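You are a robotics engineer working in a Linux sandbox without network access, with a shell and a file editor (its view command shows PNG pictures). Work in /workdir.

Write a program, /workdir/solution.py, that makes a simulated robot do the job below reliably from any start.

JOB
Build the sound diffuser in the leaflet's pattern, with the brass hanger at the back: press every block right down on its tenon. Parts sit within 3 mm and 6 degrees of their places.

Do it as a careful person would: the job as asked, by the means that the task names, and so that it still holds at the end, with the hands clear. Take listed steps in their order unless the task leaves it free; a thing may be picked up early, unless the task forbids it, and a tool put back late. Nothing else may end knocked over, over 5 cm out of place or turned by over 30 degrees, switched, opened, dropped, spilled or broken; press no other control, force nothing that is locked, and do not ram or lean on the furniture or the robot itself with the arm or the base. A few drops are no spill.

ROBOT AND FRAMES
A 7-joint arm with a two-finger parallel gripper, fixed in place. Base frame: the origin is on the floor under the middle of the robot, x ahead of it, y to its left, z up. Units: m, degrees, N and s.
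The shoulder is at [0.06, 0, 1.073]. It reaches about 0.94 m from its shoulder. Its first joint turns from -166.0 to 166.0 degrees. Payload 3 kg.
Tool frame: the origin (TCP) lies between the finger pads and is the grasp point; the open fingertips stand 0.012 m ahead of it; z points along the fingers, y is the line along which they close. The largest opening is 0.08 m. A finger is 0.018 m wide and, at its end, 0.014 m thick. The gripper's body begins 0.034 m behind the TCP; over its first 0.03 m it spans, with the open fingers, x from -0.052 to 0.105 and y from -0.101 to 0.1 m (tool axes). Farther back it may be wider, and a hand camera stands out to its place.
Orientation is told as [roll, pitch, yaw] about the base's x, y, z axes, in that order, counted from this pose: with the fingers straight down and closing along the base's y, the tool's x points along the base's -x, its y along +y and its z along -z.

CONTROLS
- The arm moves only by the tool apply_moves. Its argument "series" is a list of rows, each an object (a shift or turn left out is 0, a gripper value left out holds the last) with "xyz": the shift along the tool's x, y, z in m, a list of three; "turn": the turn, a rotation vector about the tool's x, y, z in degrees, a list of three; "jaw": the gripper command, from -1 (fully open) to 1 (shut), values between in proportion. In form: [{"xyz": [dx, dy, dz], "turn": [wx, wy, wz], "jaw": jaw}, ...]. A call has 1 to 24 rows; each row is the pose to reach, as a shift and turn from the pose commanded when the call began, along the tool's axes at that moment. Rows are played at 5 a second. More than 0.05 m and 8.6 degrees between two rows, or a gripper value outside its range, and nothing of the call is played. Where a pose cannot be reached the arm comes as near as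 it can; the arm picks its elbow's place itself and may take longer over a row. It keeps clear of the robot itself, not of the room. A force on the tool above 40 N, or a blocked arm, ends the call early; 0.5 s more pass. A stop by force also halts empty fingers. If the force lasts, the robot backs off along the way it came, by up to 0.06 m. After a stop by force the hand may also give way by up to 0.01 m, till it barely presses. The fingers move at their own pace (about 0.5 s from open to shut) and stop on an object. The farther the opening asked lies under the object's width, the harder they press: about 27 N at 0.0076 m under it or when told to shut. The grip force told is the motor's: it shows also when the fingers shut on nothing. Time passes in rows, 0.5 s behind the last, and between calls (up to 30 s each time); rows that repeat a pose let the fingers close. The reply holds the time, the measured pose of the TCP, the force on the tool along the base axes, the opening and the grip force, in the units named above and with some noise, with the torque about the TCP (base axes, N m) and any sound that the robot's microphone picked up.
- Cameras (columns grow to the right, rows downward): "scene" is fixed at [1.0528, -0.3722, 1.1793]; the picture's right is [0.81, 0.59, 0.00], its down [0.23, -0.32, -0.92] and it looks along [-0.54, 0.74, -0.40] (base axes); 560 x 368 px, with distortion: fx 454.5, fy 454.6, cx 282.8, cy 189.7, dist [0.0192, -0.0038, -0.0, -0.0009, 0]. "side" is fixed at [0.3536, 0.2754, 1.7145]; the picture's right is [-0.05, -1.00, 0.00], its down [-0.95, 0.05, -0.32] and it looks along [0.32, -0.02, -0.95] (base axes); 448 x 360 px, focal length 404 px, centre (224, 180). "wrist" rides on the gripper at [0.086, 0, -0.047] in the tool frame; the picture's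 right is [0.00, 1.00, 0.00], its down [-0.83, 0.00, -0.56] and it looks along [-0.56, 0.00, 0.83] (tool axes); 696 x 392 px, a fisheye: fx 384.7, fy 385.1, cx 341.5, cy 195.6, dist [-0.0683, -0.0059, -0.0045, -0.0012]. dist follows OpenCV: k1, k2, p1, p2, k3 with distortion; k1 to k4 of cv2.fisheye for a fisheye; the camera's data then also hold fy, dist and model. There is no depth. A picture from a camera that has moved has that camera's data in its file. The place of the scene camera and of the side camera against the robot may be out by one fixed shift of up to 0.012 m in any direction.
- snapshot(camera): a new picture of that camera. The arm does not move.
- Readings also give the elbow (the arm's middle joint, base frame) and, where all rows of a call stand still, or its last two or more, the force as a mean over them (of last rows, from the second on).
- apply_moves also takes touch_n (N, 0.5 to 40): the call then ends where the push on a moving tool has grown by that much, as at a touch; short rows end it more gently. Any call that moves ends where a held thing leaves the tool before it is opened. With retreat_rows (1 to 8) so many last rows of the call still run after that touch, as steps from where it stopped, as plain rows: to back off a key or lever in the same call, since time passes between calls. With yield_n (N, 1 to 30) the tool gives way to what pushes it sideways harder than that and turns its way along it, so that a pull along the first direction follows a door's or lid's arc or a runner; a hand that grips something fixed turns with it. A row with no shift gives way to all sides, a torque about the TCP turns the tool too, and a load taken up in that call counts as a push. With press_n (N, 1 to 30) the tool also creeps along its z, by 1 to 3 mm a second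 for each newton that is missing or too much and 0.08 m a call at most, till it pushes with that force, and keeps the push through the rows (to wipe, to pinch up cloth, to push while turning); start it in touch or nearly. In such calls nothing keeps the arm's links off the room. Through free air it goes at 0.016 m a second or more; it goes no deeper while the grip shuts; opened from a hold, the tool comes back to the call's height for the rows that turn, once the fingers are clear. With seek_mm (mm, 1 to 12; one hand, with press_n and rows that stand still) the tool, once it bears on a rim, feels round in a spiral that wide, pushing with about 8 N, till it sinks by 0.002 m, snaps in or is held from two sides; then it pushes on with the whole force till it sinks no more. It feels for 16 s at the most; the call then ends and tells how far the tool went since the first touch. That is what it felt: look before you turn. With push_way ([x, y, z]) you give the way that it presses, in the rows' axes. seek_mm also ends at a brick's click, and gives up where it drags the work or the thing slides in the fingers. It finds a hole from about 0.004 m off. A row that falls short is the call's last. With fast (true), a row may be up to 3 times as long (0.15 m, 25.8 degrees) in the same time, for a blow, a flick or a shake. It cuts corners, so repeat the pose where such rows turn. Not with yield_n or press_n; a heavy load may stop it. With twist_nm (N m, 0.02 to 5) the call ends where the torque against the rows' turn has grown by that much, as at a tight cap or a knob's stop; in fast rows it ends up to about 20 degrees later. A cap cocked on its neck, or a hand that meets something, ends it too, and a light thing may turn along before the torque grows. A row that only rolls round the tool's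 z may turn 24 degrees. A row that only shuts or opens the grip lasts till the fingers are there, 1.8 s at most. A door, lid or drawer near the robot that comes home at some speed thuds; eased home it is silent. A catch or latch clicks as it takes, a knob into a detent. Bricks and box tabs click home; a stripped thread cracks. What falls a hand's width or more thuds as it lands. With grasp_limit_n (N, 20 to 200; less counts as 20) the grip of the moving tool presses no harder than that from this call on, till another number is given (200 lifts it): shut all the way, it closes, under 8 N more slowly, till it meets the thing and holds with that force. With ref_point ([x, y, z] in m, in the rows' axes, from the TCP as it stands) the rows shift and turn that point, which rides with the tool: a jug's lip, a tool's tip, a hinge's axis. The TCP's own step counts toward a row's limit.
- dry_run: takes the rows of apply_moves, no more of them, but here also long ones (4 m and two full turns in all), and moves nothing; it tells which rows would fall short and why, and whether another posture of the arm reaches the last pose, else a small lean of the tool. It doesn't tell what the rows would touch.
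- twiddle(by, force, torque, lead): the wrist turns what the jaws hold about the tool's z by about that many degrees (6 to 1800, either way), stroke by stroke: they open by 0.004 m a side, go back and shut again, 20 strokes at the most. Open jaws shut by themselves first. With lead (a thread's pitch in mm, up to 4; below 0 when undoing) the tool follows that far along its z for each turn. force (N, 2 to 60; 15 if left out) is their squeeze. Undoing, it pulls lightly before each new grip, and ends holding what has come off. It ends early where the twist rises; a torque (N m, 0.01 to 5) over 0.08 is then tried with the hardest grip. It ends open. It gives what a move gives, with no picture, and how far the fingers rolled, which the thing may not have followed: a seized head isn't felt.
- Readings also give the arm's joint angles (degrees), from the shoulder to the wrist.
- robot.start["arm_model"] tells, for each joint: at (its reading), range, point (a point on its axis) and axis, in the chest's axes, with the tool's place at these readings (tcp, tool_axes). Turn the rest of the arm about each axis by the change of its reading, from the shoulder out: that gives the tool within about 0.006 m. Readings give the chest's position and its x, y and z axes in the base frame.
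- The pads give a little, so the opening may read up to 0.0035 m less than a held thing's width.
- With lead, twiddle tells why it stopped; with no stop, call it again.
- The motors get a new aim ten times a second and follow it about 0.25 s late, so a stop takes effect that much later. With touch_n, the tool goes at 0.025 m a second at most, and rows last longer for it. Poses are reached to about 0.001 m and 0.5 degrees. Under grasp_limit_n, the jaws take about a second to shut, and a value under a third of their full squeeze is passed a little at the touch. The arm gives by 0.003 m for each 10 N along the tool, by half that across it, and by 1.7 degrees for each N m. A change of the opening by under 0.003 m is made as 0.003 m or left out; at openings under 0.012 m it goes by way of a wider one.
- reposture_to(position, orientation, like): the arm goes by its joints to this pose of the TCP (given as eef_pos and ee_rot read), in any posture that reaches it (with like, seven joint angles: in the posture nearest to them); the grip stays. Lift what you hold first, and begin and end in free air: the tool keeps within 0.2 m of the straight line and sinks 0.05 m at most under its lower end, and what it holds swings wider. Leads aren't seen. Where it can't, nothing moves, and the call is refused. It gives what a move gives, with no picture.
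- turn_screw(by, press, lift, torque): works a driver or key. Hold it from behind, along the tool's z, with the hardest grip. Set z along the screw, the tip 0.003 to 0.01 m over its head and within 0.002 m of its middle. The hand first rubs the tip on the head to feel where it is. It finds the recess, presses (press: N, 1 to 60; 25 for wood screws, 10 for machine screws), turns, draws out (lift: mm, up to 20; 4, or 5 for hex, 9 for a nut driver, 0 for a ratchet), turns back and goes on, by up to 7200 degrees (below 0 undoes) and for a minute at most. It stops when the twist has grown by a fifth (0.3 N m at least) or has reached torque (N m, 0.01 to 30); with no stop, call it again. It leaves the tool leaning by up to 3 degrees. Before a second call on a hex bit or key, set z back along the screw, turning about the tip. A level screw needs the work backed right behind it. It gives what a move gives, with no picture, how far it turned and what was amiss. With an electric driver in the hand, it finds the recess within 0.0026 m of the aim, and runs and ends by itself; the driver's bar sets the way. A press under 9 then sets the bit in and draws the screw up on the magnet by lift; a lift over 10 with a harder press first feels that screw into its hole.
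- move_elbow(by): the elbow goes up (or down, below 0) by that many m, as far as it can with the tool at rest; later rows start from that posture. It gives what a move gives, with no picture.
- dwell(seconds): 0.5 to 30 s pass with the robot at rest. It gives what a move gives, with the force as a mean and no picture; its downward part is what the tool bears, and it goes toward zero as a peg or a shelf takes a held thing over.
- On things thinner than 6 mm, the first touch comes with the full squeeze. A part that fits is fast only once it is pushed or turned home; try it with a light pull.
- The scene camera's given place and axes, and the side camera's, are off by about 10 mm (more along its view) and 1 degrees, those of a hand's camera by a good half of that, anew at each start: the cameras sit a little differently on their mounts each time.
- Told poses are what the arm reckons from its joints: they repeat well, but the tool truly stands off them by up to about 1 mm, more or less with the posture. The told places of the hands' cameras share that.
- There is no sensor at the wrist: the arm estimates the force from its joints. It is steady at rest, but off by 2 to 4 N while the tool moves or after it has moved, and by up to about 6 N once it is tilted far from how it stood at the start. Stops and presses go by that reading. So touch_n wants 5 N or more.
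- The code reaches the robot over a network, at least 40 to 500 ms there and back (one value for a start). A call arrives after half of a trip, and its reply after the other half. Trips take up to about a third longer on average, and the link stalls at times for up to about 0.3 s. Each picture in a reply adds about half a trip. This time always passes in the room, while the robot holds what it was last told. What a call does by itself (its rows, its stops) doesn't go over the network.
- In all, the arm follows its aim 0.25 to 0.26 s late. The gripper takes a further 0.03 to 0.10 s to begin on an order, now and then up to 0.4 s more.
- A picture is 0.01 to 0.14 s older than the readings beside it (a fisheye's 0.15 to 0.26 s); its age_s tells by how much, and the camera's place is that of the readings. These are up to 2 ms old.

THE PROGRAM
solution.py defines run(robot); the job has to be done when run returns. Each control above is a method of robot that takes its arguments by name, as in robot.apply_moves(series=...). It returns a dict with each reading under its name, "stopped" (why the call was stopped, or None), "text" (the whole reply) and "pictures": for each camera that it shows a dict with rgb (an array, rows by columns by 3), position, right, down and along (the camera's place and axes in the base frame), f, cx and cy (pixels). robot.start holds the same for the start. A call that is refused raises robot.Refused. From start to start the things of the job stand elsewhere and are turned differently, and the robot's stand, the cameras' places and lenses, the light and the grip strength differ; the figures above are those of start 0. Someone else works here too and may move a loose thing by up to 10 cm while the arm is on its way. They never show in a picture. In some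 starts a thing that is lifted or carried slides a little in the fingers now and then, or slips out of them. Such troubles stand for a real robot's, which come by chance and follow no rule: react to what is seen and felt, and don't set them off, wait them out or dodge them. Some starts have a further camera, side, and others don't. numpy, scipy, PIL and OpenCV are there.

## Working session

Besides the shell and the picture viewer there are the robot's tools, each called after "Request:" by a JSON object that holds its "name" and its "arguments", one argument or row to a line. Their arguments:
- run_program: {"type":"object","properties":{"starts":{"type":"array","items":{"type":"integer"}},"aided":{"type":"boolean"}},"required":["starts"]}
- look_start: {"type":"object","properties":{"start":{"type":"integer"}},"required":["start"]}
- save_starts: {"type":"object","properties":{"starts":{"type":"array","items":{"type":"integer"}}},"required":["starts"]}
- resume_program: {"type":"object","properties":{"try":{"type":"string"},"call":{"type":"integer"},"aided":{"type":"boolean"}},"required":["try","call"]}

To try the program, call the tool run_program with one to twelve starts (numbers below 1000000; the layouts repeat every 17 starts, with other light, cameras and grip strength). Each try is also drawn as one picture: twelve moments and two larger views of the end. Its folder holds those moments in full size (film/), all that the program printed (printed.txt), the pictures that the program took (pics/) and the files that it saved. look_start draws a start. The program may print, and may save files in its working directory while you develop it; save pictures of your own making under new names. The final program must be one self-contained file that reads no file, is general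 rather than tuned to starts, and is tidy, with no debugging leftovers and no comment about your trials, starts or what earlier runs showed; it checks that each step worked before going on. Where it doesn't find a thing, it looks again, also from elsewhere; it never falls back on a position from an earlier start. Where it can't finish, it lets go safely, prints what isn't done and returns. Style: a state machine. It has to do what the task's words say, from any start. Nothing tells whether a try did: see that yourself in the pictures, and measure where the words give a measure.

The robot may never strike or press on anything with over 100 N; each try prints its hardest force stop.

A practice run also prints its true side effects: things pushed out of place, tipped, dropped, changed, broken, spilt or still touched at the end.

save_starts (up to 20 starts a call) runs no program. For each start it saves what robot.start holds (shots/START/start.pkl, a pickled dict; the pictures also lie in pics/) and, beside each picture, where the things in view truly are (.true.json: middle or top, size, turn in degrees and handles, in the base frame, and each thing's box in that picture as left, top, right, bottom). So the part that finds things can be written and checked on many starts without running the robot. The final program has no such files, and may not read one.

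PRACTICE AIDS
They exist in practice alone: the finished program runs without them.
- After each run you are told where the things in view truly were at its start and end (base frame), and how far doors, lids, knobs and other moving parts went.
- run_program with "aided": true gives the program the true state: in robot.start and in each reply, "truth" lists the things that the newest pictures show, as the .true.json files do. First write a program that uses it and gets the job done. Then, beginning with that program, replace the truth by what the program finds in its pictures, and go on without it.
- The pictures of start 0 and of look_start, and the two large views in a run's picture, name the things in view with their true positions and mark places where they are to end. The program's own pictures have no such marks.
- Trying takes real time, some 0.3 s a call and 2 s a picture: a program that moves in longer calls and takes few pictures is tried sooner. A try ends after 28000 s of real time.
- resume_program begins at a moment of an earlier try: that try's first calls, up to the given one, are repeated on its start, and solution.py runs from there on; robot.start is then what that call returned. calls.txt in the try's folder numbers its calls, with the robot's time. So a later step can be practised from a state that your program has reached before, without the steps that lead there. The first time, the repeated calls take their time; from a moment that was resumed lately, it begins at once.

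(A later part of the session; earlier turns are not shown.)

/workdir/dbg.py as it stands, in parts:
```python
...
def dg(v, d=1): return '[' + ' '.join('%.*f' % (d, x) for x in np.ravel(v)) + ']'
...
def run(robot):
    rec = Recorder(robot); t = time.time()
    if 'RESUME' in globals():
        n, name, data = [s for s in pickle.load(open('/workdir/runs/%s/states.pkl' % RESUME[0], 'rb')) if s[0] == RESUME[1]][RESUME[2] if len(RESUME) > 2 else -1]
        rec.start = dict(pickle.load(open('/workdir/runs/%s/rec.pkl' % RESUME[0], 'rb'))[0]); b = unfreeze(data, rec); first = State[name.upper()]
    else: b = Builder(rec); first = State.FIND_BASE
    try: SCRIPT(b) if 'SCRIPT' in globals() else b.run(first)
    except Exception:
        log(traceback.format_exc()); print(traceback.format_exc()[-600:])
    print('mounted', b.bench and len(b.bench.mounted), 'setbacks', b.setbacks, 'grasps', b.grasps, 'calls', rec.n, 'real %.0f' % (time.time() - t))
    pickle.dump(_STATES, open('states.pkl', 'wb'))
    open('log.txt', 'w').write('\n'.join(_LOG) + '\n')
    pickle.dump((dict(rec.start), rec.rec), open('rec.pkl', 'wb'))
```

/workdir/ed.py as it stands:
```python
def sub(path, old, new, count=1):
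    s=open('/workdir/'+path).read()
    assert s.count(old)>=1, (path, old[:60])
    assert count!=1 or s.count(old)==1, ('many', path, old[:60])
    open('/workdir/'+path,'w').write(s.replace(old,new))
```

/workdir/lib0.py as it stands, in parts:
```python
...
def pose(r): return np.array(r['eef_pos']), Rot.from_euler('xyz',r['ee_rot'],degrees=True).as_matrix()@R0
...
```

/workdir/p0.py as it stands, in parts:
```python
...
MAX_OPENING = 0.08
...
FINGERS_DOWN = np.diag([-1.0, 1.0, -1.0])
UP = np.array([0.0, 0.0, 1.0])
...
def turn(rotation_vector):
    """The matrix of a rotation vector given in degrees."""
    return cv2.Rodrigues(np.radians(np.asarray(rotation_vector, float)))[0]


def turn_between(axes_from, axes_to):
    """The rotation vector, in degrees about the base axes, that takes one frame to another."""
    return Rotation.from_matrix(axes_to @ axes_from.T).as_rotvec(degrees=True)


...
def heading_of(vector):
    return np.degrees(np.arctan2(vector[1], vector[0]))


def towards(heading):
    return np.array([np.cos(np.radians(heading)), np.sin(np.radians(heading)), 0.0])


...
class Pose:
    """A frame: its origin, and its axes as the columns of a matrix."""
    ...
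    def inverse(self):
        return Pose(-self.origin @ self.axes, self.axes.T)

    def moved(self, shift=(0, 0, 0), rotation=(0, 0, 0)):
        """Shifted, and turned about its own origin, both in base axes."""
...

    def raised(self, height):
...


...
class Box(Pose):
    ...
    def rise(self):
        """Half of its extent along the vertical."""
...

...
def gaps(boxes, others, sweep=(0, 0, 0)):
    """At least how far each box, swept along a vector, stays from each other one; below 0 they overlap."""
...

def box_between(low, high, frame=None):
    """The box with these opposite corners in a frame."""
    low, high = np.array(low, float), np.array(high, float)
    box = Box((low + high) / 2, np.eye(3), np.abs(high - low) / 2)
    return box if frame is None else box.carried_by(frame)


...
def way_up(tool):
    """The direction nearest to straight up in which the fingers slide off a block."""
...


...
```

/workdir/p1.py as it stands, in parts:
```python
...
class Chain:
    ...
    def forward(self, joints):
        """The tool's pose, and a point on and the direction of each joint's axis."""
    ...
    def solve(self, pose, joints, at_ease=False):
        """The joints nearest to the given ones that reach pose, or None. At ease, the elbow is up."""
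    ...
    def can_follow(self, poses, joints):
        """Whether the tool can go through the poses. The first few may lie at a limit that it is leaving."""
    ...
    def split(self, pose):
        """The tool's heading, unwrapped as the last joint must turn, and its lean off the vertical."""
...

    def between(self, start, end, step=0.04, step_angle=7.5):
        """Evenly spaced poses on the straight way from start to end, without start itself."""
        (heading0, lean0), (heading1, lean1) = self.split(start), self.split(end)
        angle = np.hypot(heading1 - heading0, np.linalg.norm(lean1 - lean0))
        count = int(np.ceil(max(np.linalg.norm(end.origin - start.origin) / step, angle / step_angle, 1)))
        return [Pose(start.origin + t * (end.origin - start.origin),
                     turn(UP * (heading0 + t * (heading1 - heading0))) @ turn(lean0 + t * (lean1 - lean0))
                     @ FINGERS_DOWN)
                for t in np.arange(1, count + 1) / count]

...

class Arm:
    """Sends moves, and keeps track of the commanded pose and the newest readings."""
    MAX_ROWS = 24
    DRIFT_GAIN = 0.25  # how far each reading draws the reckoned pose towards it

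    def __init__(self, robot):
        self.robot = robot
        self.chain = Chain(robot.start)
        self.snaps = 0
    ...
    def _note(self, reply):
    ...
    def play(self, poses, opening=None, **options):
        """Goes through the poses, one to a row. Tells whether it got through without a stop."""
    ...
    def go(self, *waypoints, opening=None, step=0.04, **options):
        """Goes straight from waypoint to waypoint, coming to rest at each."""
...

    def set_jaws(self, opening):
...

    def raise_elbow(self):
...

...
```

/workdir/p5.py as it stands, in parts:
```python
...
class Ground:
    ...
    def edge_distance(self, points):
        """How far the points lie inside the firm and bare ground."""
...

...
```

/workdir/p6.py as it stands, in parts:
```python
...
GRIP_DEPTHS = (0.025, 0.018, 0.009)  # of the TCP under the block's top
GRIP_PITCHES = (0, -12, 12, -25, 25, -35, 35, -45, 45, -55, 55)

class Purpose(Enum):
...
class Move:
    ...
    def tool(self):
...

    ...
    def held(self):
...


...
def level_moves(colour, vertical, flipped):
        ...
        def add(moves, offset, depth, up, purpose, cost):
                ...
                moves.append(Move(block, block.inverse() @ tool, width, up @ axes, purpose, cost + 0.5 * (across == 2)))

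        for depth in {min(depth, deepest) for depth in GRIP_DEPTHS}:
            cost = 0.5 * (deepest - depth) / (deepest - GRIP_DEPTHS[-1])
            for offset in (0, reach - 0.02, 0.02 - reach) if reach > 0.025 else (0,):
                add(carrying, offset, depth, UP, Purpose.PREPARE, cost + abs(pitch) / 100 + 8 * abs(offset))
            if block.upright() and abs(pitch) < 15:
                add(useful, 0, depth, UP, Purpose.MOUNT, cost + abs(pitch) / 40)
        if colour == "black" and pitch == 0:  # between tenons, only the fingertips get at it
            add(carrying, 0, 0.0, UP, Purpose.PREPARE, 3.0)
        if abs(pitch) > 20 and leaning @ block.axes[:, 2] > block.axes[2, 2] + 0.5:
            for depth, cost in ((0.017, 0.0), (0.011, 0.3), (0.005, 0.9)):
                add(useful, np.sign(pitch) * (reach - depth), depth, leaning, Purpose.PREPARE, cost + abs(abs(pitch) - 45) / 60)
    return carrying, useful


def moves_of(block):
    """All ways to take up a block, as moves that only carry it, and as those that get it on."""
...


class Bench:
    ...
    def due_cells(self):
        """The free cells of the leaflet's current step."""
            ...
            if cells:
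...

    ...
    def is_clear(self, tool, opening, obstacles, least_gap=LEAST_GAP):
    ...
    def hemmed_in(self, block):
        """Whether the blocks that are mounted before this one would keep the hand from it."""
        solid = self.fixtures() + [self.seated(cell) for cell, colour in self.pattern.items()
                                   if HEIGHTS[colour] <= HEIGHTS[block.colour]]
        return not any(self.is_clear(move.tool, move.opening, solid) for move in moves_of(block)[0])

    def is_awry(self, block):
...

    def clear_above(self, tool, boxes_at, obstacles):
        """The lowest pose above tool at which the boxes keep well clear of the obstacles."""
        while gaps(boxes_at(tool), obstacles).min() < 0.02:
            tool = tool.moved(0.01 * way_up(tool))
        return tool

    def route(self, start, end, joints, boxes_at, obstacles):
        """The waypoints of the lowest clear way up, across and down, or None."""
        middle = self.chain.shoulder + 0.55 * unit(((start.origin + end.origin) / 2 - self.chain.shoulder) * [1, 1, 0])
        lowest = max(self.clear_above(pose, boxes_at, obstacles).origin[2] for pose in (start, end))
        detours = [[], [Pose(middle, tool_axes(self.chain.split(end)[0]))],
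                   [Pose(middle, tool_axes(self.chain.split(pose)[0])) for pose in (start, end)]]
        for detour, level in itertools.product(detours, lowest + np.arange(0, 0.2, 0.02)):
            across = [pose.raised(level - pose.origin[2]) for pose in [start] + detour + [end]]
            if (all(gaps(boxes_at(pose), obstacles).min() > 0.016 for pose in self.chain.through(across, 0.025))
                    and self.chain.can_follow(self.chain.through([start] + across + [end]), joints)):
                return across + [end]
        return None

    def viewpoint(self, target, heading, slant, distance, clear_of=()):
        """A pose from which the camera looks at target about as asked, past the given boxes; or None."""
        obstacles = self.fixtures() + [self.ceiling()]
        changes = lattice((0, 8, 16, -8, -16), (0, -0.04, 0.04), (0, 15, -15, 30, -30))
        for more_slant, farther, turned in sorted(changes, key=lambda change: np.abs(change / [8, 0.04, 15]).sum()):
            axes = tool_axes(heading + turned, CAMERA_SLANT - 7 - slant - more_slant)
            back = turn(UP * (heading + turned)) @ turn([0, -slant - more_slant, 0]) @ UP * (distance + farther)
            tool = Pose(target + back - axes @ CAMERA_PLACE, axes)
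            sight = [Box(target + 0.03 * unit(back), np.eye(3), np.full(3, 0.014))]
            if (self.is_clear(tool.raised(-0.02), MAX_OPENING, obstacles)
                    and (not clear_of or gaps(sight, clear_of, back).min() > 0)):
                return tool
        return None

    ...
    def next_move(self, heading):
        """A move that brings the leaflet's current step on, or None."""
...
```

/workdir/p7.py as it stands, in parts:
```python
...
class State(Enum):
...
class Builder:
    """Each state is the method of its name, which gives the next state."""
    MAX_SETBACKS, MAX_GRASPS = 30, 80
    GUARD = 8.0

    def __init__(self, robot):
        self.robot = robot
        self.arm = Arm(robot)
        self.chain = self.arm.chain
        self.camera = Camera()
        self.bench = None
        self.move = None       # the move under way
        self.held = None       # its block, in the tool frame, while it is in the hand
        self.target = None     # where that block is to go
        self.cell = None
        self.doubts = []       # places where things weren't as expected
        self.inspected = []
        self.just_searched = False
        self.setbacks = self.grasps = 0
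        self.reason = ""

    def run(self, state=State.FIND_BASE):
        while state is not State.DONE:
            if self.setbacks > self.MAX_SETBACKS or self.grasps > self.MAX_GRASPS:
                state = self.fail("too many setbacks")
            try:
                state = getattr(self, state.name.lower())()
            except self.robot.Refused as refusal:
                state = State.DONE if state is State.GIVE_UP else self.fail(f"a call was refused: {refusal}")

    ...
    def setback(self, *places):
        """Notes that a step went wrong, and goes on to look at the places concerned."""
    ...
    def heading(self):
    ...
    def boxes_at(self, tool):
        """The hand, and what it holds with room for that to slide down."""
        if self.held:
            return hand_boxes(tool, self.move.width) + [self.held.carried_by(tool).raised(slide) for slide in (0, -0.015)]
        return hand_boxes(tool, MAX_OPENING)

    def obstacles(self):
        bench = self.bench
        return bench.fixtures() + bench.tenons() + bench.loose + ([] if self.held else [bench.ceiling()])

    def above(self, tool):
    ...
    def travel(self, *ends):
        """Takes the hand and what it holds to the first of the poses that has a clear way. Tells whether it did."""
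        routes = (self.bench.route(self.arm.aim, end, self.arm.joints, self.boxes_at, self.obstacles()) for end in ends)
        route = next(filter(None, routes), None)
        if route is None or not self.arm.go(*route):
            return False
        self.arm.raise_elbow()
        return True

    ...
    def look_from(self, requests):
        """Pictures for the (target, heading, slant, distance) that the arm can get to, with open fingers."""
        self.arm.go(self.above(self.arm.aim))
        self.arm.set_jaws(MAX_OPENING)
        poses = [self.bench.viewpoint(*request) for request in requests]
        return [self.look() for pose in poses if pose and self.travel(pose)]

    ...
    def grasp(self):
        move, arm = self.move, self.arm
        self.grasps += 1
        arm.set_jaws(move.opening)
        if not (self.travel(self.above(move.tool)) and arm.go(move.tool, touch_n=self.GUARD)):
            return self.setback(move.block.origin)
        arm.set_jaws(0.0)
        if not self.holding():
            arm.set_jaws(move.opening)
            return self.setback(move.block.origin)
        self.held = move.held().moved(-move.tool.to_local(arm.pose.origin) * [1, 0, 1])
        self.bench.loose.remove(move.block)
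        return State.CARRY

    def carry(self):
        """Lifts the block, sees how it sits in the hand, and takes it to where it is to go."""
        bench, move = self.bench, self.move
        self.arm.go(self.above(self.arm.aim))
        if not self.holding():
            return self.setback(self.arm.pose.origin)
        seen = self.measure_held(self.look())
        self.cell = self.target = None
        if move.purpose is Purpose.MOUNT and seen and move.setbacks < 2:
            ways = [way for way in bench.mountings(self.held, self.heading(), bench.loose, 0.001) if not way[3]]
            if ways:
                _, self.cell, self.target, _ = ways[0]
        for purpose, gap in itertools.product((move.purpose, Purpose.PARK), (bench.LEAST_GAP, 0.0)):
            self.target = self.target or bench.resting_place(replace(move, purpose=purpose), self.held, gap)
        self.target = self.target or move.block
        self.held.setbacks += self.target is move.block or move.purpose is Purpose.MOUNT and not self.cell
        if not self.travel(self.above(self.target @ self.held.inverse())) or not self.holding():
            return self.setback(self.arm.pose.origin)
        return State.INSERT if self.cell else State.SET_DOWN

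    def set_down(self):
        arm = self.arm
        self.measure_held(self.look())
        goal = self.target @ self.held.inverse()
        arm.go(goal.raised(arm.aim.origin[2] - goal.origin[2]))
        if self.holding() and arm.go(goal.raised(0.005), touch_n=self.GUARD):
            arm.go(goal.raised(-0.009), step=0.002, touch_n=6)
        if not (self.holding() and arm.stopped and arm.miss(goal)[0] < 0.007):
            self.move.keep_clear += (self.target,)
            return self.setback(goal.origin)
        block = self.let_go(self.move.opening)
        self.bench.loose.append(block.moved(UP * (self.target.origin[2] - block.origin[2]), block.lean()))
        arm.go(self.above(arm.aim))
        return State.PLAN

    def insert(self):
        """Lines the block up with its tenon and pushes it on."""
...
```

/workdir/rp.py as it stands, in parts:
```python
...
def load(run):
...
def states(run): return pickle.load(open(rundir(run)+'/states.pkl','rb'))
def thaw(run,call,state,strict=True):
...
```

View /workdir/v/a.png

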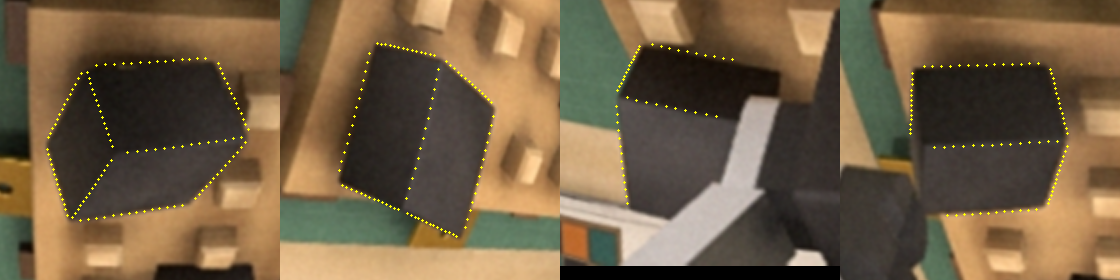

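```bash
cd /workdir; cat > /tmp/e.py <<'E'
import sys; sys.path.insert(0,'/workdir')
from ed import sub
def between(path,a,b):
    s=open('/workdir/'+path).read(); return s[s.index(a):s.index(b)]
sub('p1.py',between('p1.py','    def between(self','class Arm:'),'''    def blend(self, start, end, shares):
        """The poses at these shares of the straight way from start to end."""
        (heading0, lean0), (heading1, lean1) = self.split(start), self.split(end)
        return [Pose(start.origin + t * (end.origin - start.origin),
                     turn(UP * (heading0 + t * (heading1 - heading0))) @ turn(lean0 + t * (lean1 - lean0))
                     @ FINGERS_DOWN) for t in shares]

    def through(self, waypoints, step=0.04, step_angle=7.5, pause=True):
        """Evenly spaced poses from the first waypoint on through the others, without that first one."""
        poses = []
        for start, end in zip(waypoints, waypoints[1:]):
            (heading0, lean0), (heading1, lean1) = self.split(start), self.split(end)
            angle = np.hypot(heading1 - heading0, np.linalg.norm(lean1 - lean0))
            count = int(np.ceil(max(np.linalg.norm(end.origin - start.origin) / step, angle / step_angle) - 0.001))
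            if count:
                poses += self.blend(start, end, np.arange(1, count + 1) / count) + [end] * pause
        return poses or [waypoints[-1]]


''')
sub('p6.py',between('p6.py','    def clear_above(','    def viewpoint('),'''    def clear_above(self, tool, boxes_at, obstacles):
        """The lowest pose above tool at which the boxes keep well clear of the obstacles."""
        return tool.moved(way_up(tool) * lift_needed(boxes_at(tool), obstacles, way_up(tool)))

    def hazard(self, poses):
        """How likely a block that slips on this way is to tumble far, and off the bench."""
        points = np.array([pose.origin for pose in poses])
        return (points[:, 2] - self.ground.table_top) ** 2 @ (1 + 10 * np.exp(-self.ground.edge_distance(points) / 0.06))

    def route(self, start, end, joints, boxes_at, obstacles, loaded):
        """The poses of a clear way that the arm can follow, or None. A load goes the least hazardous way."""
        def lifted(detour):
            path = [start] + self.chain.through([start, *detour, end], 0.027, pause=False)
            lifts = [lift_needed(boxes_at(a), obstacles, UP, b.origin - a.origin) for a, b in zip(path, path[1:])]
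            apart = np.abs(np.arange(len(path))[:, None] - np.arange(len(lifts)) - 0.5) - 0.5
            path = [pose.raised(max(lift, 0)) for pose, lift in zip(path, (lifts - 0.02 * apart).max(1))]
            return self.chain.through([start, path[0]]) + path[1:] + [path[-1]] + self.chain.through([path[-1], end])

        halfway = self.chain.blend(start, end, [0.5])[0]
        sideways = towards(heading_of(end.origin - start.origin) + 90)
        detours = [[halfway.moved(sideways * aside)] for aside in (0, -0.06, 0.06, -0.12, 0.12, -0.2, 0.2)]
        posture = self.chain.posture(end)
        if posture is not None:
            detours.insert(1, [self.chain.forward(between)[0] for between in np.linspace(joints, posture, 7)[1:-1]])
        ways = sorted(map(lifted, detours), key=self.hazard) if loaded else map(lifted, detours)
        return next((way for way in ways if self.chain.can_follow(way, joints)), None)

''')
sub('p0.py','''def box_between(''','''def lift_needed(boxes, obstacles, direction, sweep=(0, 0, 0)):
    """How far the boxes, swept along a vector, have to go in a direction to keep well clear of the obstacles."""
    lift = 0.0
    while (lack := 0.02 - gaps([replace(box, origin=box.origin + lift * direction) for box in boxes], obstacles, sweep).min()) > 0:
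        lift += max(lack, 0.01)
    return lift


def box_between(''')
sub('p7.py',between('p7.py','        routes = (self.bench.route(','        self.arm.raise_elbow()'),'''        routes = (self.bench.route(self.arm.aim, end, self.arm.joints, self.boxes_at, self.obstacles(), bool(self.held))
                  for end in ends)
        route = next(filter(None, routes), None)
        if route is None or not self.arm.play(route):
            return False
''')
sub('p7.py','''        self.arm.go(self.above(self.arm.aim))
        self.arm.set_jaws(MAX_OPENING)''','''        self.arm.go(self.above(self.arm.aim.raised(-0.05)).raised(0.05))
        self.arm.set_jaws(MAX_OPENING)''') if 0 else None
sub('p7.py','''            return self.setback(self.arm.pose.origin)
        return State.INSERT if self.cell''','''            move.keep_clear += (self.target,)
            return self.setback(self.arm.pose.origin)
        return State.INSERT if self.cell''')
sub('p7.py','''        self.held = None
        return State.SEARCH
''','''        if self.held:
            self.held = None
            self.arm.go(self.arm.aim.moved(0.06 * way_up(self.arm.aim)))
        return State.SEARCH
''')
sub('p7.py','MAX_SETBACKS, MAX_GRASPS = 30, 80','MAX_SETBACKS, MAX_PLANS = 30, 130')
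sub('p7.py','self.setbacks = self.grasps = 0','self.setbacks = self.plans = 0')
sub('p7.py','self.grasps > self.MAX_GRASPS','self.plans > self.MAX_PLANS')
sub('p7.py','        self.grasps += 1\n','')
sub('p7.py','''        bench = self.bench
        if not bench.due_cells():''','''        bench = self.bench
        self.plans += 1
        if not bench.due_cells():''')
sub('dbg.py',"'grasps', b.grasps","'plans', b.plans")
sub('p6.py','''        if colour == "black" and pitch == 0:  # between tenons, only the fingertips get at it
            add(carrying, 0, 0.0, UP, Purpose.PREPARE, 3.0)
''','''        if abs(pitch) < 30:
            add(carrying, 0, FINGERTIP_DEPTH, UP, Purpose.PREPARE, LAST_RESORT + abs(pitch) / 100)
''')
sub('p6.py','''GRIP_PITCHES =''','''FINGERTIP_DEPTH, LAST_RESORT = -0.002, 3.0  # the grip for a block between other things, and its cost
GRIP_PITCHES =''')
sub('p6.py','''        return not any(self.is_clear(move.tool, move.opening, solid) for move in moves_of(block)[0])''','''        return not any(self.is_clear(move.tool, move.opening, solid)
                       for move in moves_of(block)[0] if move.cost < LAST_RESORT)''')
E
python3 /tmp/e.py; grep -n "between(" p?.py | grep -v box_between
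cat > t_route.py <<'E'
exec(open('/workdir/rp.py').read())
_ECHO=False
def tryit(b,end):
    t=time.time(); w=b.bench.route(b.arm.aim,end,b.arm.joints,b.boxes_at,b.obstacles(),bool(b.held)); t=time.time()-t
    if not w: return None,t
    P=np.array([p.origin for p in [b.arm.aim]+w]); st=np.linalg.norm(np.diff(P,axis=0),axis=1).max()
    an=max(np.linalg.norm(turn_between(a.axes,c.axes)) for a,c in zip([b.arm.aim]+w,w))
    fine=b.chain.through(w,.004,1.,False); g=min(gaps(b.boxes_at(p),b.obstacles()).min() for p in fine[::2])
    low=min(x.origin[2]-x.rise() for x in b.boxes_at(b.arm.aim))-b.arm.aim.origin[2]+.015
    return (len(w),st,an,g,P[:,2]+low-.748),t
if __name__=='__main__':
    b=thaw('017_start0',26,'approach'); print(tryit(b,b.above(b.move.tool)))
    b=thaw('017_start11',222,'carry'); print(tryit(b,b.above(b.target@b.held.inverse())))
    b=thaw('017_start15',10**6,'plan'); m=b.bench.next_move(b.heading()); print(m and (m.purpose,m.cost,m.block.colour))
    for run in sys.argv[1:]:
        S=states(run); rec=load(run)[1]
        for k,(n,name,data) in enumerate(S[:-1]):
            if name=='carry' and S[k+1][1] in('insert','set_down'):
                a=thaw(run,S[k+1][0],S[k+1][1]); end=a.arm.aim
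                r=rec[n][2]; a.arm._note(r); a.arm.aim=a.arm.pose; a.arm.aim=a.above(a.arm.aim)
                res,t=tryit(a,end); old=0
                x=rec[n+2]; old=max(r['eef_pos'][2]-row['xyz'][2]*0+(a.arm.aim.axes@row['xyz'])[2] for row in x[1]['series'])-r['eef_pos'][2]
                print(a.held.colour[0],'%.1fs'%t,res and 'n%d step%.3f ang%.1f gap%.3f max%d mean%d oldlevel%d'%(res[0],res[1],res[2],res[3],res[4].max()*1e3,res[4].mean()*1e3,(res[4][0]+old)*1e3))
E
OMP_NUM_THREADS=1 python3 t_route.py 015_start104
```

```text
p0.py:70:def turn_between(axes_from, axes_to):
p1.py:130:                np.linalg.norm(turn_between(self.pose.axes, pose.axes)))
p1.py:137:                     "turn": (turn_between(self.aim.axes, pose.axes) @ self.aim.axes).tolist()} for pose in part]
p1.py:147:                                  self.DRIFT_GAIN * turn_between(goal.axes, self.pose.axes))
((25, np.float64(0.025348970071629926), np.float64(1.0181470848594132), np.float64(0.03002542069040326), array([0.2479, 0.2479, 0.2436, 0.2392, 0.2349, 0.2305, 0.2261, 0.2218, 0.2174, 0.213 , 0.2087, 0.2043, 0.2   , 0.1956, 0.1912, 0.1869, 0.1825, 0.1781, 0.1738, 0.1694,
       0.1651, 0.1607, 0.1563, 0.152 , 0.152 , 0.152 ])), 0.02671217918395996)
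(None, 0.23176217079162598)
(<Purpose.PARK: 3>, np.float64(3.12), 'black')
b 0.2s n22 step0.033 ang0.1 gap0.021 max150 mean103 oldlevel146
t 0.2s n17 step0.035 ang0.4 gap0.022 max99 mean80 oldlevel141
b 0.1s n15 step0.030 ang0.2 gap0.022 max87 mean67 oldlevel86
o 0.2s n32 step0.034 ang1.1 gap0.022 max123 mean87 oldlevel130
b 0.1s n11 step0.025 ang2.7 gap0.025 max96 mean78 oldlevel86
t 0.1s n9 step0.015 ang5.2 gap0.024 max39 mean39 oldlevel39
b 0.2s n24 step0.025 ang6.9 gap0.021 max100 mean83 oldlevel87
t 0.1s n14 step0.033 ang6.0 gap0.026 max95 mean83 oldlevel87
t 0.2s n28 step0.034 ang3.8 gap0.022 max96 mean80 oldlevel149
t 0.2s n28 step0.034 ang0.5 gap0.026 max153 mean113 oldlevel140
t 0.2s n31 step0.020 ang7.2 gap0.020 max64 mean50 oldlevel52
t 0.1s n21 step0.027 ang5.0 gap0.024 max94 mean68 oldlevel146
t 0.3s n38 step0.033 ang7.1 gap0.022 max150 mean115 oldlevel141
t 0.2s n31 step0.010 ang7.2 gap0.020 max59 mean47 oldlevel51
t 0.1s n21 step0.035 ang0.0 gap0.023 max120 mean85 oldlevel137
c 0.1s n7 step0.038 ang0.2 gap0.023 max128 mean108 oldlevel117
c 0.1s n15 step0.032 ang0.3 gap0.022 max144 mean118 oldlevel137
c 0.1s n17 step0.033 ang0.2 gap0.027 max144 mean123 oldlevel137
c 0.1s n17 step0.021 ang6.9 gap0.020 max59 mean41 oldlevel39
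c 0.1s n27 step0.005 ang7.5 gap0.022 max40 mean39 oldlevel40
c 0.1s n21 step0.015 ang7.1 gap0.021 max104 mean75 oldlevel105
c 0.1s n16 step0.035 ang7.5 gap0.025 max150 mean111 oldlevel137
o 0.1s n22 step0.036 ang1.7 gap0.026 max147 mean99 oldlevel137
o 0.1s n16 step0.037 ang0.3 gap0.025 max150 mean119 oldlevel137
o 0.1s n7 step0.019 ang5.2 gap0.025 max40 mean39 oldlevel40
o 0.1s n20 step0.035 ang6.8 gap0.021 max190 mean122 oldlevel180
o 0.1s n20 step0.037 ang3.8 gap0.026 max173 mean121 oldlevel157
o 0.1s n19 step0.008 ang7.1 gap0.025 max40 mean39 oldlevel40
o 0.1s n18 step0.030 ang6.8 gap0.020 max129 mean90 oldlevel100
o 0.1s n16 step0.039 ang5.0 gap0.026 max178 mean132 oldlevel167
```

```bash
cd /workdir; cat > t_dbg.py <<'E'
exec(open('/workdir/rp.py').read())
b=thaw('017_start11',222,'carry'); ch=b.chain
cf=ch.can_follow
def spy(way,q):
    lo,hi=ch.low,ch.high; ch.low,ch.high=lo-99,hi+99; out=[]; q0=q
    for p in way:
        s=ch.solve(p,q); q=q if s is None else s
        out.append('None' if s is None else dg(s[2:6],0)+('' if ((s>lo)&(s<hi)).all() else '!'))
    ch.low,ch.high=lo,hi; print(len(way),' '.join(out[::2])); return cf(way,q0)
ch.can_follow=spy
b.bench.route(b.arm.aim,b.above(b.target@b.held.inverse()),b.arm.joints,b.boxes_at,b.obstacles(),False)
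E
OMP_NUM_THREADS=1 python3 t_dbg.py | head -3; grep -ho "q\[[^]]*\]" runs/01[457]_*/log.txt | tr -d 'q[]' | awk '{if($4<16)print}' | sort -n -k4 | head -20 | tr '\n' ';'
```

```text
25 [10 72 50 69] [7 64 40 75] [4 58 32 80] [1 55 24 81] [-1 59 18 77] [-3 67 12 69] [-4 77 7 58] [-4 86 3 45] [-2 95 1 33] [2 102 0 19] [13 105 -0 6] [29 107 -4 -1]! [29 107 -4 -1]!
30 [10 72 50 69] [10 75 49 65] [12 77 50 60] [13 79 50 57] [14 81 49 52] [15 83 50 48] [16 85 49 44] [17 87 49 38] [18 90 48 34] [20 92 47 27] [21 95 46 22] [22 97 44 16] [23 100 41 11] [23 103 38 5] [25 105 36 1]!
26 [10 72 50 69] [7 64 41 74] [4 58 32 79] [2 55 25 80] [-1 57 18 77] [-2 64 12 70] [-3 73 7 59] [-4 84 3 47] [-3 94 0 34] [2 102 -0 21] [12 107 1 9] [29 108 -1 -1]! [29 108 -1 -1]!
43 118 84 -4;31 108 44 -2;31 136 108 1;33 121 42 6;25 118 94 7;15 103 74 8;29 120 49 8;-19 105 -16 10;18 141 100 10;31 139 105 10;31 139 105 10;43 134 66 10;-14 150 86 11;-14 150 86 11;18 141 87 11;28 103 40 11;-11 150 85 12;22 131 130 12;35 134 71 12;6 152 -123 12;
```

```bash
cd /workdir; cat > t_dbg.py <<'E'
exec(open('/workdir/rp.py').read())
class R: start={}
print(load('017_start11')[0]['arm_model']['range'])
for d in sorted(glob.glob('/workdir/runs/01[457]_*')):
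    start,rec=pickle.load(open(d+'/rec.pkl','rb'))
    for i,(n,k,r) in enumerate(rec,1):
        if n=='apply_moves' and (r['joint angles'][5]<3 or 'short' in r['text'] or 'reach' in r['text'] or 'block' in (r['stopped'] or '')):
            print(d[-11:],i,dg(r['joint angles'],0),len(k['series']),(r['stopped'] or '')[:80],[l[:200] for l in r['text'].split('\n') if 'short' in l or 'reach' in l])
E
OMP_NUM_THREADS=1 python3 t_dbg.py | head -30
```

```text
[[-164.0, 164.0], [-99.0, 99.0], [-164.0, 164.0], [6.0, 174.0], [-164.0, 164.0], [-33.0, 179.0], [-209.0, 119.0]]
014_start15 269 [41 28 31 136 108 1 -146] 5  []
014_start15 270 [41 28 31 136 108 1 -147] 1  []
014_start15 271 [30 22 43 143 87 -0 -124] 2  []
15_start109 455 [-2 27 61 139 39 2 -85] 14  []
15_start126 415 [0 26 59 138 45 3 -89] 14  []
15_start126 422 [22 46 43 118 84 -4 -133] 5  []
15_start126 423 [22 46 43 118 84 -4 -132] 1  []
15_start126 424 [26 36 38 123 76 2 -118] 3  []
/017_start9 605 [38 49 31 108 44 -2 -84] 5  []
/017_start9 606 [38 49 31 108 44 -2 -84] 1  []
/017_start9 607 [39 43 29 110 44 2 -80] 3  []
```

```bash
cd /workdir && ls && wc -l p?.py && cat p0.py p1.py
```

```text
__pycache__
bak1
bak2
build.sh
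calib_exp.py
collect.py
dbg.py
dev.py
ed.py
exp.py
fa.py
inj.py
lib0.py
p0.py
p1.py
p2.py
p3.py
p4.py
p5.py
p6.py
p7.py
pics
pp.py
rep.py
rp.py
runs
sheet.py
shots
solution.py
start0
t_awry.py
t_col.py
t_dbg.py
t_dbg2.py
t_drop.py
t_end.py
t_ends.py
t_find.py
t_lab.py
t_leaf.py
t_plan.py
t_press.py
t_prop.py
t_route.py
t_survey.py
v
x0.npy
  233 p0.py
  163 p1.py
  239 p2.py
  125 p3.py
  256 p4.py
  119 p5.py
  361 p6.py
  398 p7.py
    4 pp.py
 1898 total
"""Builds the sound diffuser shown on the leaflet, using the hand camera alone.

The program finds the base, calibrates the camera on it, reads the pattern and surveys the blocks.
It then mounts them in the leaflet's order, short to tall. Blocks that are in the hand's way are
parked, and lying ones are stood up first. Units are metres, newtons and, for angles, degrees.
"""
import functools
import itertools
from dataclasses import dataclass, field, replace
from enum import Enum, auto

import cv2
import numpy as np
from scipy.ndimage import gaussian_filter
from scipy.optimize import least_squares, minimize
from scipy.spatial.transform import Rotation

# The kit. The colours stand in the order of the leaflet's steps.
HEIGHTS = {"black": 0.030, "teal": 0.055, "cream": 0.080, "orange": 0.105}
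BLOCK_WIDTH, BEVEL = 0.045, 0.0003
MORTISE_WIDTH = 0.016
BASE_WIDTH, BASE_THICKNESS = 0.204, 0.018
GRID, PITCH = 4, 0.048
TENON_WIDTH, TENON_HEIGHT = 0.016, 0.014
MAT_THICKNESS = 0.008
WORK_AREA = ((-0.52, 0.54), (-0.25, 0.28))  # to the right of and behind the base's middle
BENCH_HEIGHTS = np.arange(0.70, 0.84, 0.02)

# Redness, blueness and lightness against the base's wood, and their spreads. All bare wood is "cream".
TINTS = {"black": ((-0.19, 0.27, -1.30), (0.09, 0.11, 0.50)),
         "teal": ((-0.82, 0.31, -0.70), (0.13, 0.07, 0.60)),
         "cream": ((-0.07, 0.06, 0.00), (0.06, 0.10, 0.52)),
         "orange": ((0.28, -0.52, -0.50), (0.08, 0.24, 0.60)),
         "mat": ((-0.51, 0.19, -0.55), (0.04, 0.04, 0.35)),
         "paper": ((-0.22, 0.36, 0.30), (0.04, 0.06, 0.25))}

# The hand, in the tool frame.
MAX_OPENING = 0.08
RELEASE_OPENING = BLOCK_WIDTH + 0.006
FINGERTIP = 0.012
CAMERA_PLACE = np.array([0.0858, 0.0, -0.0473])
CAMERA_SLANT = 34.2
CAMERA_HOUSING = np.array([(0.093, 0.0, -0.0675), (0.0135, 0.015, 0.0125)])  # its middle and half sizes
FINGER_PARTS = [((-0.0095, 0.000, -0.012), (0.0095, 0.0145, FINGERTIP)),
                ((-0.0105, 0.004, -0.022), (0.0105, 0.0210, -0.010)),
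                ((-0.0105, 0.008, -0.036), (0.0105, 0.0270, -0.020))]
HAND_PARTS = [((-0.025, -0.101, -0.047), (0.025, 0.101, -0.034)),
              ((-0.034, -0.104, -0.105), (0.034, 0.104, -0.047)),
              ((-0.053, -0.017, -0.090), (-0.028, 0.017, -0.043)),
              ((0.030, -0.007, -0.105), (0.085, 0.007, -0.065)),
              ((-0.046, -0.104, -0.145), (0.046, 0.104, -0.100)),
              ((-0.050, -0.050, -0.260), (0.050, 0.050, -0.145))]
FINGERS_DOWN = np.diag([-1.0, 1.0, -1.0])
UP = np.array([0.0, 0.0, 1.0])


# ---------------------------------------------------------------------------------------------
# Geometry
# ---------------------------------------------------------------------------------------------

def unit(vector):
    return vector / np.linalg.norm(vector, axis=-1, keepdims=True)


def turn(rotation_vector):
    """The matrix of a rotation vector given in degrees."""
    return cv2.Rodrigues(np.radians(np.asarray(rotation_vector, float)))[0]


def turn_between(axes_from, axes_to):
    """The rotation vector, in degrees about the base axes, that takes one frame to another."""
    return Rotation.from_matrix(axes_to @ axes_from.T).as_rotvec(degrees=True)


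def swing(direction_from, direction_to):
    """The shortest rotation vector that takes one unit vector to another."""
    axis = np.cross(direction_from, direction_to)
    sine = np.linalg.norm(axis)
    return axis * np.degrees(np.arctan2(sine, direction_from @ direction_to)) / max(sine, 1e-12)


def heading_of(vector):
    return np.degrees(np.arctan2(vector[1], vector[0]))


def towards(heading):
    return np.array([np.cos(np.radians(heading)), np.sin(np.radians(heading)), 0.0])


def wrap(angle, period=360.0):
    return (angle + period / 2) % period - period / 2


def lattice(*ranges):
    """All combinations of the given coordinates, one to a row."""
    return np.stack(np.meshgrid(*ranges, indexing="ij"), -1).reshape(-1, len(ranges))


@dataclass(eq=False)
class Pose:
    """A frame: its origin, and its axes as the columns of a matrix."""
    origin: np.ndarray
    axes: np.ndarray

    def to_world(self, points):
        return np.asarray(points) @ self.axes.T + self.origin

    def to_local(self, points):
        return (np.asarray(points) - self.origin) @ self.axes

    def __matmul__(self, other):
        return Pose(self.to_world(other.origin), self.axes @ other.axes)

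    def inverse(self):
        return Pose(-self.origin @ self.axes, self.axes.T)

    def moved(self, shift=(0, 0, 0), rotation=(0, 0, 0)):
        """Shifted, and turned about its own origin, both in base axes."""
        return replace(self, origin=self.origin + shift, axes=turn(rotation) @ self.axes)

    def raised(self, height):
        return self.moved(UP * height)


@dataclass(eq=False)
class Box(Pose):
    half: np.ndarray

    def placed(self, pose):
        return replace(self, origin=pose.origin, axes=pose.axes)

    def carried_by(self, frame):
        """This box, given in a frame, in the world."""
        return self.placed(frame @ self)

    def grown(self, margin):
        return replace(self, half=self.half + margin)

    def corners(self):
        return self.to_world(lattice((-1, 1), (-1, 1), (-1, 1)) * self.half)

    def rise(self):
        """Half of its extent along the vertical."""
        return np.abs(self.axes[2]) @ self.half

    def contains(self, points, margin=0.0):
        return (np.abs(self.to_local(points)) <= self.half + margin).all(-1)


def gaps(boxes, others, sweep=(0, 0, 0)):
    """At least how far each box, swept along a vector, stays from each other one; below 0 they overlap."""
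    def stacked(group):
        return (np.array([box.origin for box in group]), np.array([box.axes.T for box in group]),
                np.array([box.half for box in group]))

    (origin_a, axes_a, half_a), (origin_b, axes_b, half_b) = stacked(boxes), stacked(others)
    half_sweep = np.asarray(sweep) / 2
    offsets = origin_a[:, None] + half_sweep - origin_b
    span_a, span_b = (half_a[:, None] @ np.abs(axes_a)), (half_b[:, None] @ np.abs(axes_b))[:, 0]
    result = (np.abs(offsets) - span_a - span_b - np.abs(half_sweep)).max(-1)
    a, b = np.nonzero(result < 0.03)
    crossed = np.cross(axes_a[a, :, None], axes_b[b, None]).reshape(-1, 9, 3)
    ways = unit(np.concatenate([axes_a[a], axes_b[b], crossed + 1e-9], 1))
    apart = np.abs(ways @ offsets[a, b, :, None])
    apart -= np.abs(ways @ axes_a[a].swapaxes(1, 2)) @ half_a[a, :, None]
    apart -= np.abs(ways @ axes_b[b].swapaxes(1, 2)) @ half_b[b, :, None]
    result[a, b] = np.maximum(result[a, b], (apart[..., 0] - np.abs(ways @ half_sweep)).max(-1))
    return result


def lift_needed(boxes, obstacles, direction, sweep=(0, 0, 0)):
    """How far the boxes, swept along a vector, have to go in a direction to keep well clear of the obstacles."""
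    lift = 0.0
    while (lack := 0.02 - gaps([replace(box, origin=box.origin + lift * direction) for box in boxes], obstacles, sweep).min()) > 0:
        lift += max(lack, 0.01)
    return lift


def box_between(low, high, frame=None):
    """The box with these opposite corners in a frame."""
    low, high = np.array(low, float), np.array(high, float)
    box = Box((low + high) / 2, np.eye(3), np.abs(high - low) / 2)
    return box if frame is None else box.carried_by(frame)


@dataclass(eq=False)
class Block(Box):
    """Its z axis runs from the mortise to the top, once ends_known says that this was seen."""
    colour: str
    ends_known: bool = False
    setbacks: int = 0

    @classmethod
    def of(cls, colour, origin, axes):
        half = np.array([BLOCK_WIDTH, BLOCK_WIDTH, HEIGHTS[colour]]) / 2
        return cls(np.array(origin, float), axes, half, colour)

    def move_to(self, pose):
        self.origin, self.axes = pose.origin, Rotation.from_matrix(pose.axes).as_matrix()

    def upright(self):
        return self.axes[2, 2] > 0.7

    def lean(self):
        """The rotation vector that would lay its lowest face level."""
        k = np.argmax(np.abs(self.axes[2]))
        return swing(self.axes[:, k] * np.sign(self.axes[2, k]), UP)


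def tool_axes(heading, pitch=0.0):
    """The tool's axes with the camera facing along heading; pitch leans the hand that way."""
    return turn(UP * heading) @ turn([0, pitch, 0]) @ FINGERS_DOWN


def way_up(tool):
    """The direction nearest to straight up in which the fingers slide off a block."""
    return unit(UP - tool.axes[2, 1] * tool.axes[:, 1])


def finger_boxes(tool, opening):
    """Both fingers, each as its pad and its slanted root."""
    return [box_between(*((np.array(part) + [0, opening / 2, 0]) * [1, side, 1]), tool)
            for side in (-1, 1) for part in FINGER_PARTS]


def body_boxes(tool):
    """The hand behind the fingers, with some room to spare."""
    housing = Box(CAMERA_HOUSING[0], turn([0, -CAMERA_SLANT, 0]), CAMERA_HOUSING[1])
    return [box.carried_by(tool).grown(0.003) for box in [housing] + [box_between(*part) for part in HAND_PARTS]]


def hand_boxes(tool, opening):
    return finger_boxes(tool, opening) + body_boxes(tool)

# ---------------------------------------------------------------------------------------------
# The arm
# ---------------------------------------------------------------------------------------------

class Chain:
    """The arm's kinematics, to tell beforehand what it reaches and where its wrist will be."""
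    LEAST_ELBOW_BEND, LEAST_WRIST_BEND = 36.0, 2.0
    RESERVE = np.array([4, 4, 4, 6, 4, 10, 4])  # kept at the places of work, for the ways there

    def __init__(self, start):
        model = start["arm_model"]
        chest = Pose(np.array(start["chest position"]), np.array(start["chest axes"]).T)
        self.zero = np.array(model["at"])
        self.points = chest.to_world(model["point"])
        self.axes = unit(np.array(model["axis"]) @ chest.axes.T)
        self.tool = chest @ Pose(np.array(model["tcp"]), np.array(model["tool_axes"]).T)
        self.shoulder = self.points[1]
        self.roll_middle = np.mean(model["range"][6])
        self.low, self.high = (np.array(model["range"]) + [2, -2]).T
        self.low[3], self.low[5] = self.LEAST_ELBOW_BEND, self.LEAST_WRIST_BEND

    def forward(self, joints):
        """The tool's pose, and a point on and the direction of each joint's axis."""
        link = Pose(np.zeros(3), np.eye(3))
        points, axes = [], []
        for point, axis, angle in zip(self.points, self.axes, joints - self.zero):
            points.append(link.to_world(point))
            axes.append(link.axes @ axis)
            rotation = turn(axis * angle)
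            link = link @ Pose(point - rotation @ point, rotation)
        return link @ self.tool, np.array(points), np.array(axes)

    def solve(self, pose, joints, at_ease=False):
        """The joints nearest to the given ones that reach pose, or None. At ease, the elbow is up."""
        reserve = self.RESERVE * at_ease
        for _ in range(25):
            tool, points, axes = self.forward(joints)
            error = np.r_[pose.origin - tool.origin, 0.3 * cv2.Rodrigues(pose.axes @ tool.axes.T)[0][:, 0]]
            jacobian = np.vstack([np.cross(axes, tool.origin - points).T, 0.3 * axes.T])
            if at_ease:
                error = np.r_[error, -0.1 * np.radians(joints[2])]
                jacobian = np.vstack([jacobian, 0.1 * np.eye(7)[2]])
            if np.abs(error).max() < 3e-4:
                return joints if ((joints > self.low + reserve) & (joints < self.high - reserve)).all() else None
            damped = jacobian @ jacobian.T + 2e-4 * np.eye(len(error))
            step = np.degrees(jacobian.T @ np.linalg.solve(damped, error))
            joints = joints + step * min(1.0, 25.0 / np.abs(step).max())
        return None

    def posture(self, pose):
        """The elbow-up joints for a pose, or None where it is out of easy reach."""
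        bearing = self.bearing(pose.origin)
        return self.solve(pose, np.array([bearing, 25, 0, 105, 0, 55, bearing - self.split(pose)[0]]), True)

    def can_follow(self, poses, joints):
        """Whether the tool can go through the poses. The first few may lie at a limit that it is leaving."""
        leaving = True
        for count, pose in enumerate(poses):
            solved = self.solve(pose, joints)
            if solved is not None:
                joints, leaving = solved, False
            elif not leaving or count > 5:
                return False
        return not leaving

    def forearm(self, joints):
        """A box round the forearm and the wrist."""
        _, points, axes = self.forward(joints)
        along = axes[4] * np.sign(axes[4] @ (points[5] - points[3]))
        frame = Pose(points[5], np.array([along, axes[5], np.cross(along, axes[5])]).T)
        return box_between((-0.3, -0.1, -0.06), (0.06, 0.1, 0.06), frame)

    def bearing(self, point):
        return heading_of(point - self.shoulder)

    def distance(self, points):
        return np.linalg.norm((points - self.shoulder)[..., :2], axis=-1)

    def split(self, pose):
        """The tool's heading, unwrapped as the last joint must turn, and its lean off the vertical."""
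        lean = swing(-UP, pose.axes[:, 2])
        middle = self.bearing(pose.origin) - self.roll_middle
        heading = middle + wrap(heading_of(-(turn(-lean) @ pose.axes)[:, 0]) - middle)
        return heading, turn(-UP * heading) @ lean

    def blend(self, start, end, shares):
        """The poses at these shares of the straight way from start to end."""
        (heading0, lean0), (heading1, lean1) = self.split(start), self.split(end)
        return [Pose(start.origin + t * (end.origin - start.origin),
                     turn(UP * (heading0 + t * (heading1 - heading0))) @ turn(lean0 + t * (lean1 - lean0))
                     @ FINGERS_DOWN) for t in shares]

    def through(self, waypoints, step=0.04, step_angle=7.5, pause=True):
        """Evenly spaced poses from the first waypoint on through the others, without that first one."""
        poses = []
        for start, end in zip(waypoints, waypoints[1:]):
            (heading0, lean0), (heading1, lean1) = self.split(start), self.split(end)
            angle = np.hypot(heading1 - heading0, np.linalg.norm(lean1 - lean0))
            count = int(np.ceil(max(np.linalg.norm(end.origin - start.origin) / step, angle / step_angle) - 0.001))
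            if count:
                poses += self.blend(start, end, np.arange(1, count + 1) / count) + [end] * pause
        return poses or [waypoints[-1]]


class Arm:
    """Sends moves, and keeps track of the commanded pose and the newest readings."""
    MAX_ROWS = 24
    DRIFT_GAIN = 0.25  # how far each reading draws the reckoned pose towards it

    def __init__(self, robot):
        self.robot = robot
        self.chain = Chain(robot.start)
        self.snaps = 0
        self._note(robot.start)
        self.aim = self.pose

    def _note(self, reply):
        rotation = Rotation.from_euler("xyz", reply["ee_rot"], degrees=True).as_matrix()
        self.pose = Pose(np.array(reply["eef_pos"]), rotation @ FINGERS_DOWN)
        self.joints = np.array(reply["joint angles"])
        self.force = np.array(reply["force"])
        self.opening = reply["gripper_width"]
        self.stopped = reply["stopped"]
        self.snaps += any(line.startswith("heard") and "snap" in line for line in reply["text"].split("\n"))

    def miss(self, pose):
        """How far the tool stands off a pose, as a distance and an angle."""
        return (np.linalg.norm(pose.origin - self.pose.origin),
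                np.linalg.norm(turn_between(self.pose.axes, pose.axes)))

    def play(self, poses, opening=None, **options):
        """Goes through the poses, one to a row. Tells whether it got through without a stop."""
        for first in range(0, len(poses), self.MAX_ROWS):
            part = poses[first:first + self.MAX_ROWS]
            rows = [{"xyz": self.aim.to_local(pose.origin).tolist(),
                     "turn": (turn_between(self.aim.axes, pose.axes) @ self.aim.axes).tolist()} for pose in part]
            if opening is not None:
                rows = [dict(row, jaw=float(np.clip(1 - 2 * opening / MAX_OPENING, -1, 1))) for row in rows]
            self._note(self.robot.apply_moves(series=rows, **options))
            goal = Pose(part[-1].origin, part[-1].axes)
            distance, angle = self.miss(goal)
            if self.stopped or distance > 0.007 or angle > 3.5:
                self.aim = self.pose
                return False
            self.aim = goal.moved(self.DRIFT_GAIN * (self.pose.origin - goal.origin),
                                  self.DRIFT_GAIN * turn_between(goal.axes, self.pose.axes))
        return True

    def go(self, *waypoints, opening=None, step=0.04, **options):
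        """Goes straight from waypoint to waypoint, coming to rest at each."""
        return self.play(self.chain.through((self.aim,) + waypoints, step), opening, **options)

    def set_jaws(self, opening):
        self.play([self.aim], opening)

    def raise_elbow(self):
        if abs(self.joints[2]) > 15:
            self._note(self.robot.move_elbow(by=0.3))

    def picture(self):
        return self.robot.snapshot(camera="wrist")["pictures"]["wrist"]
```

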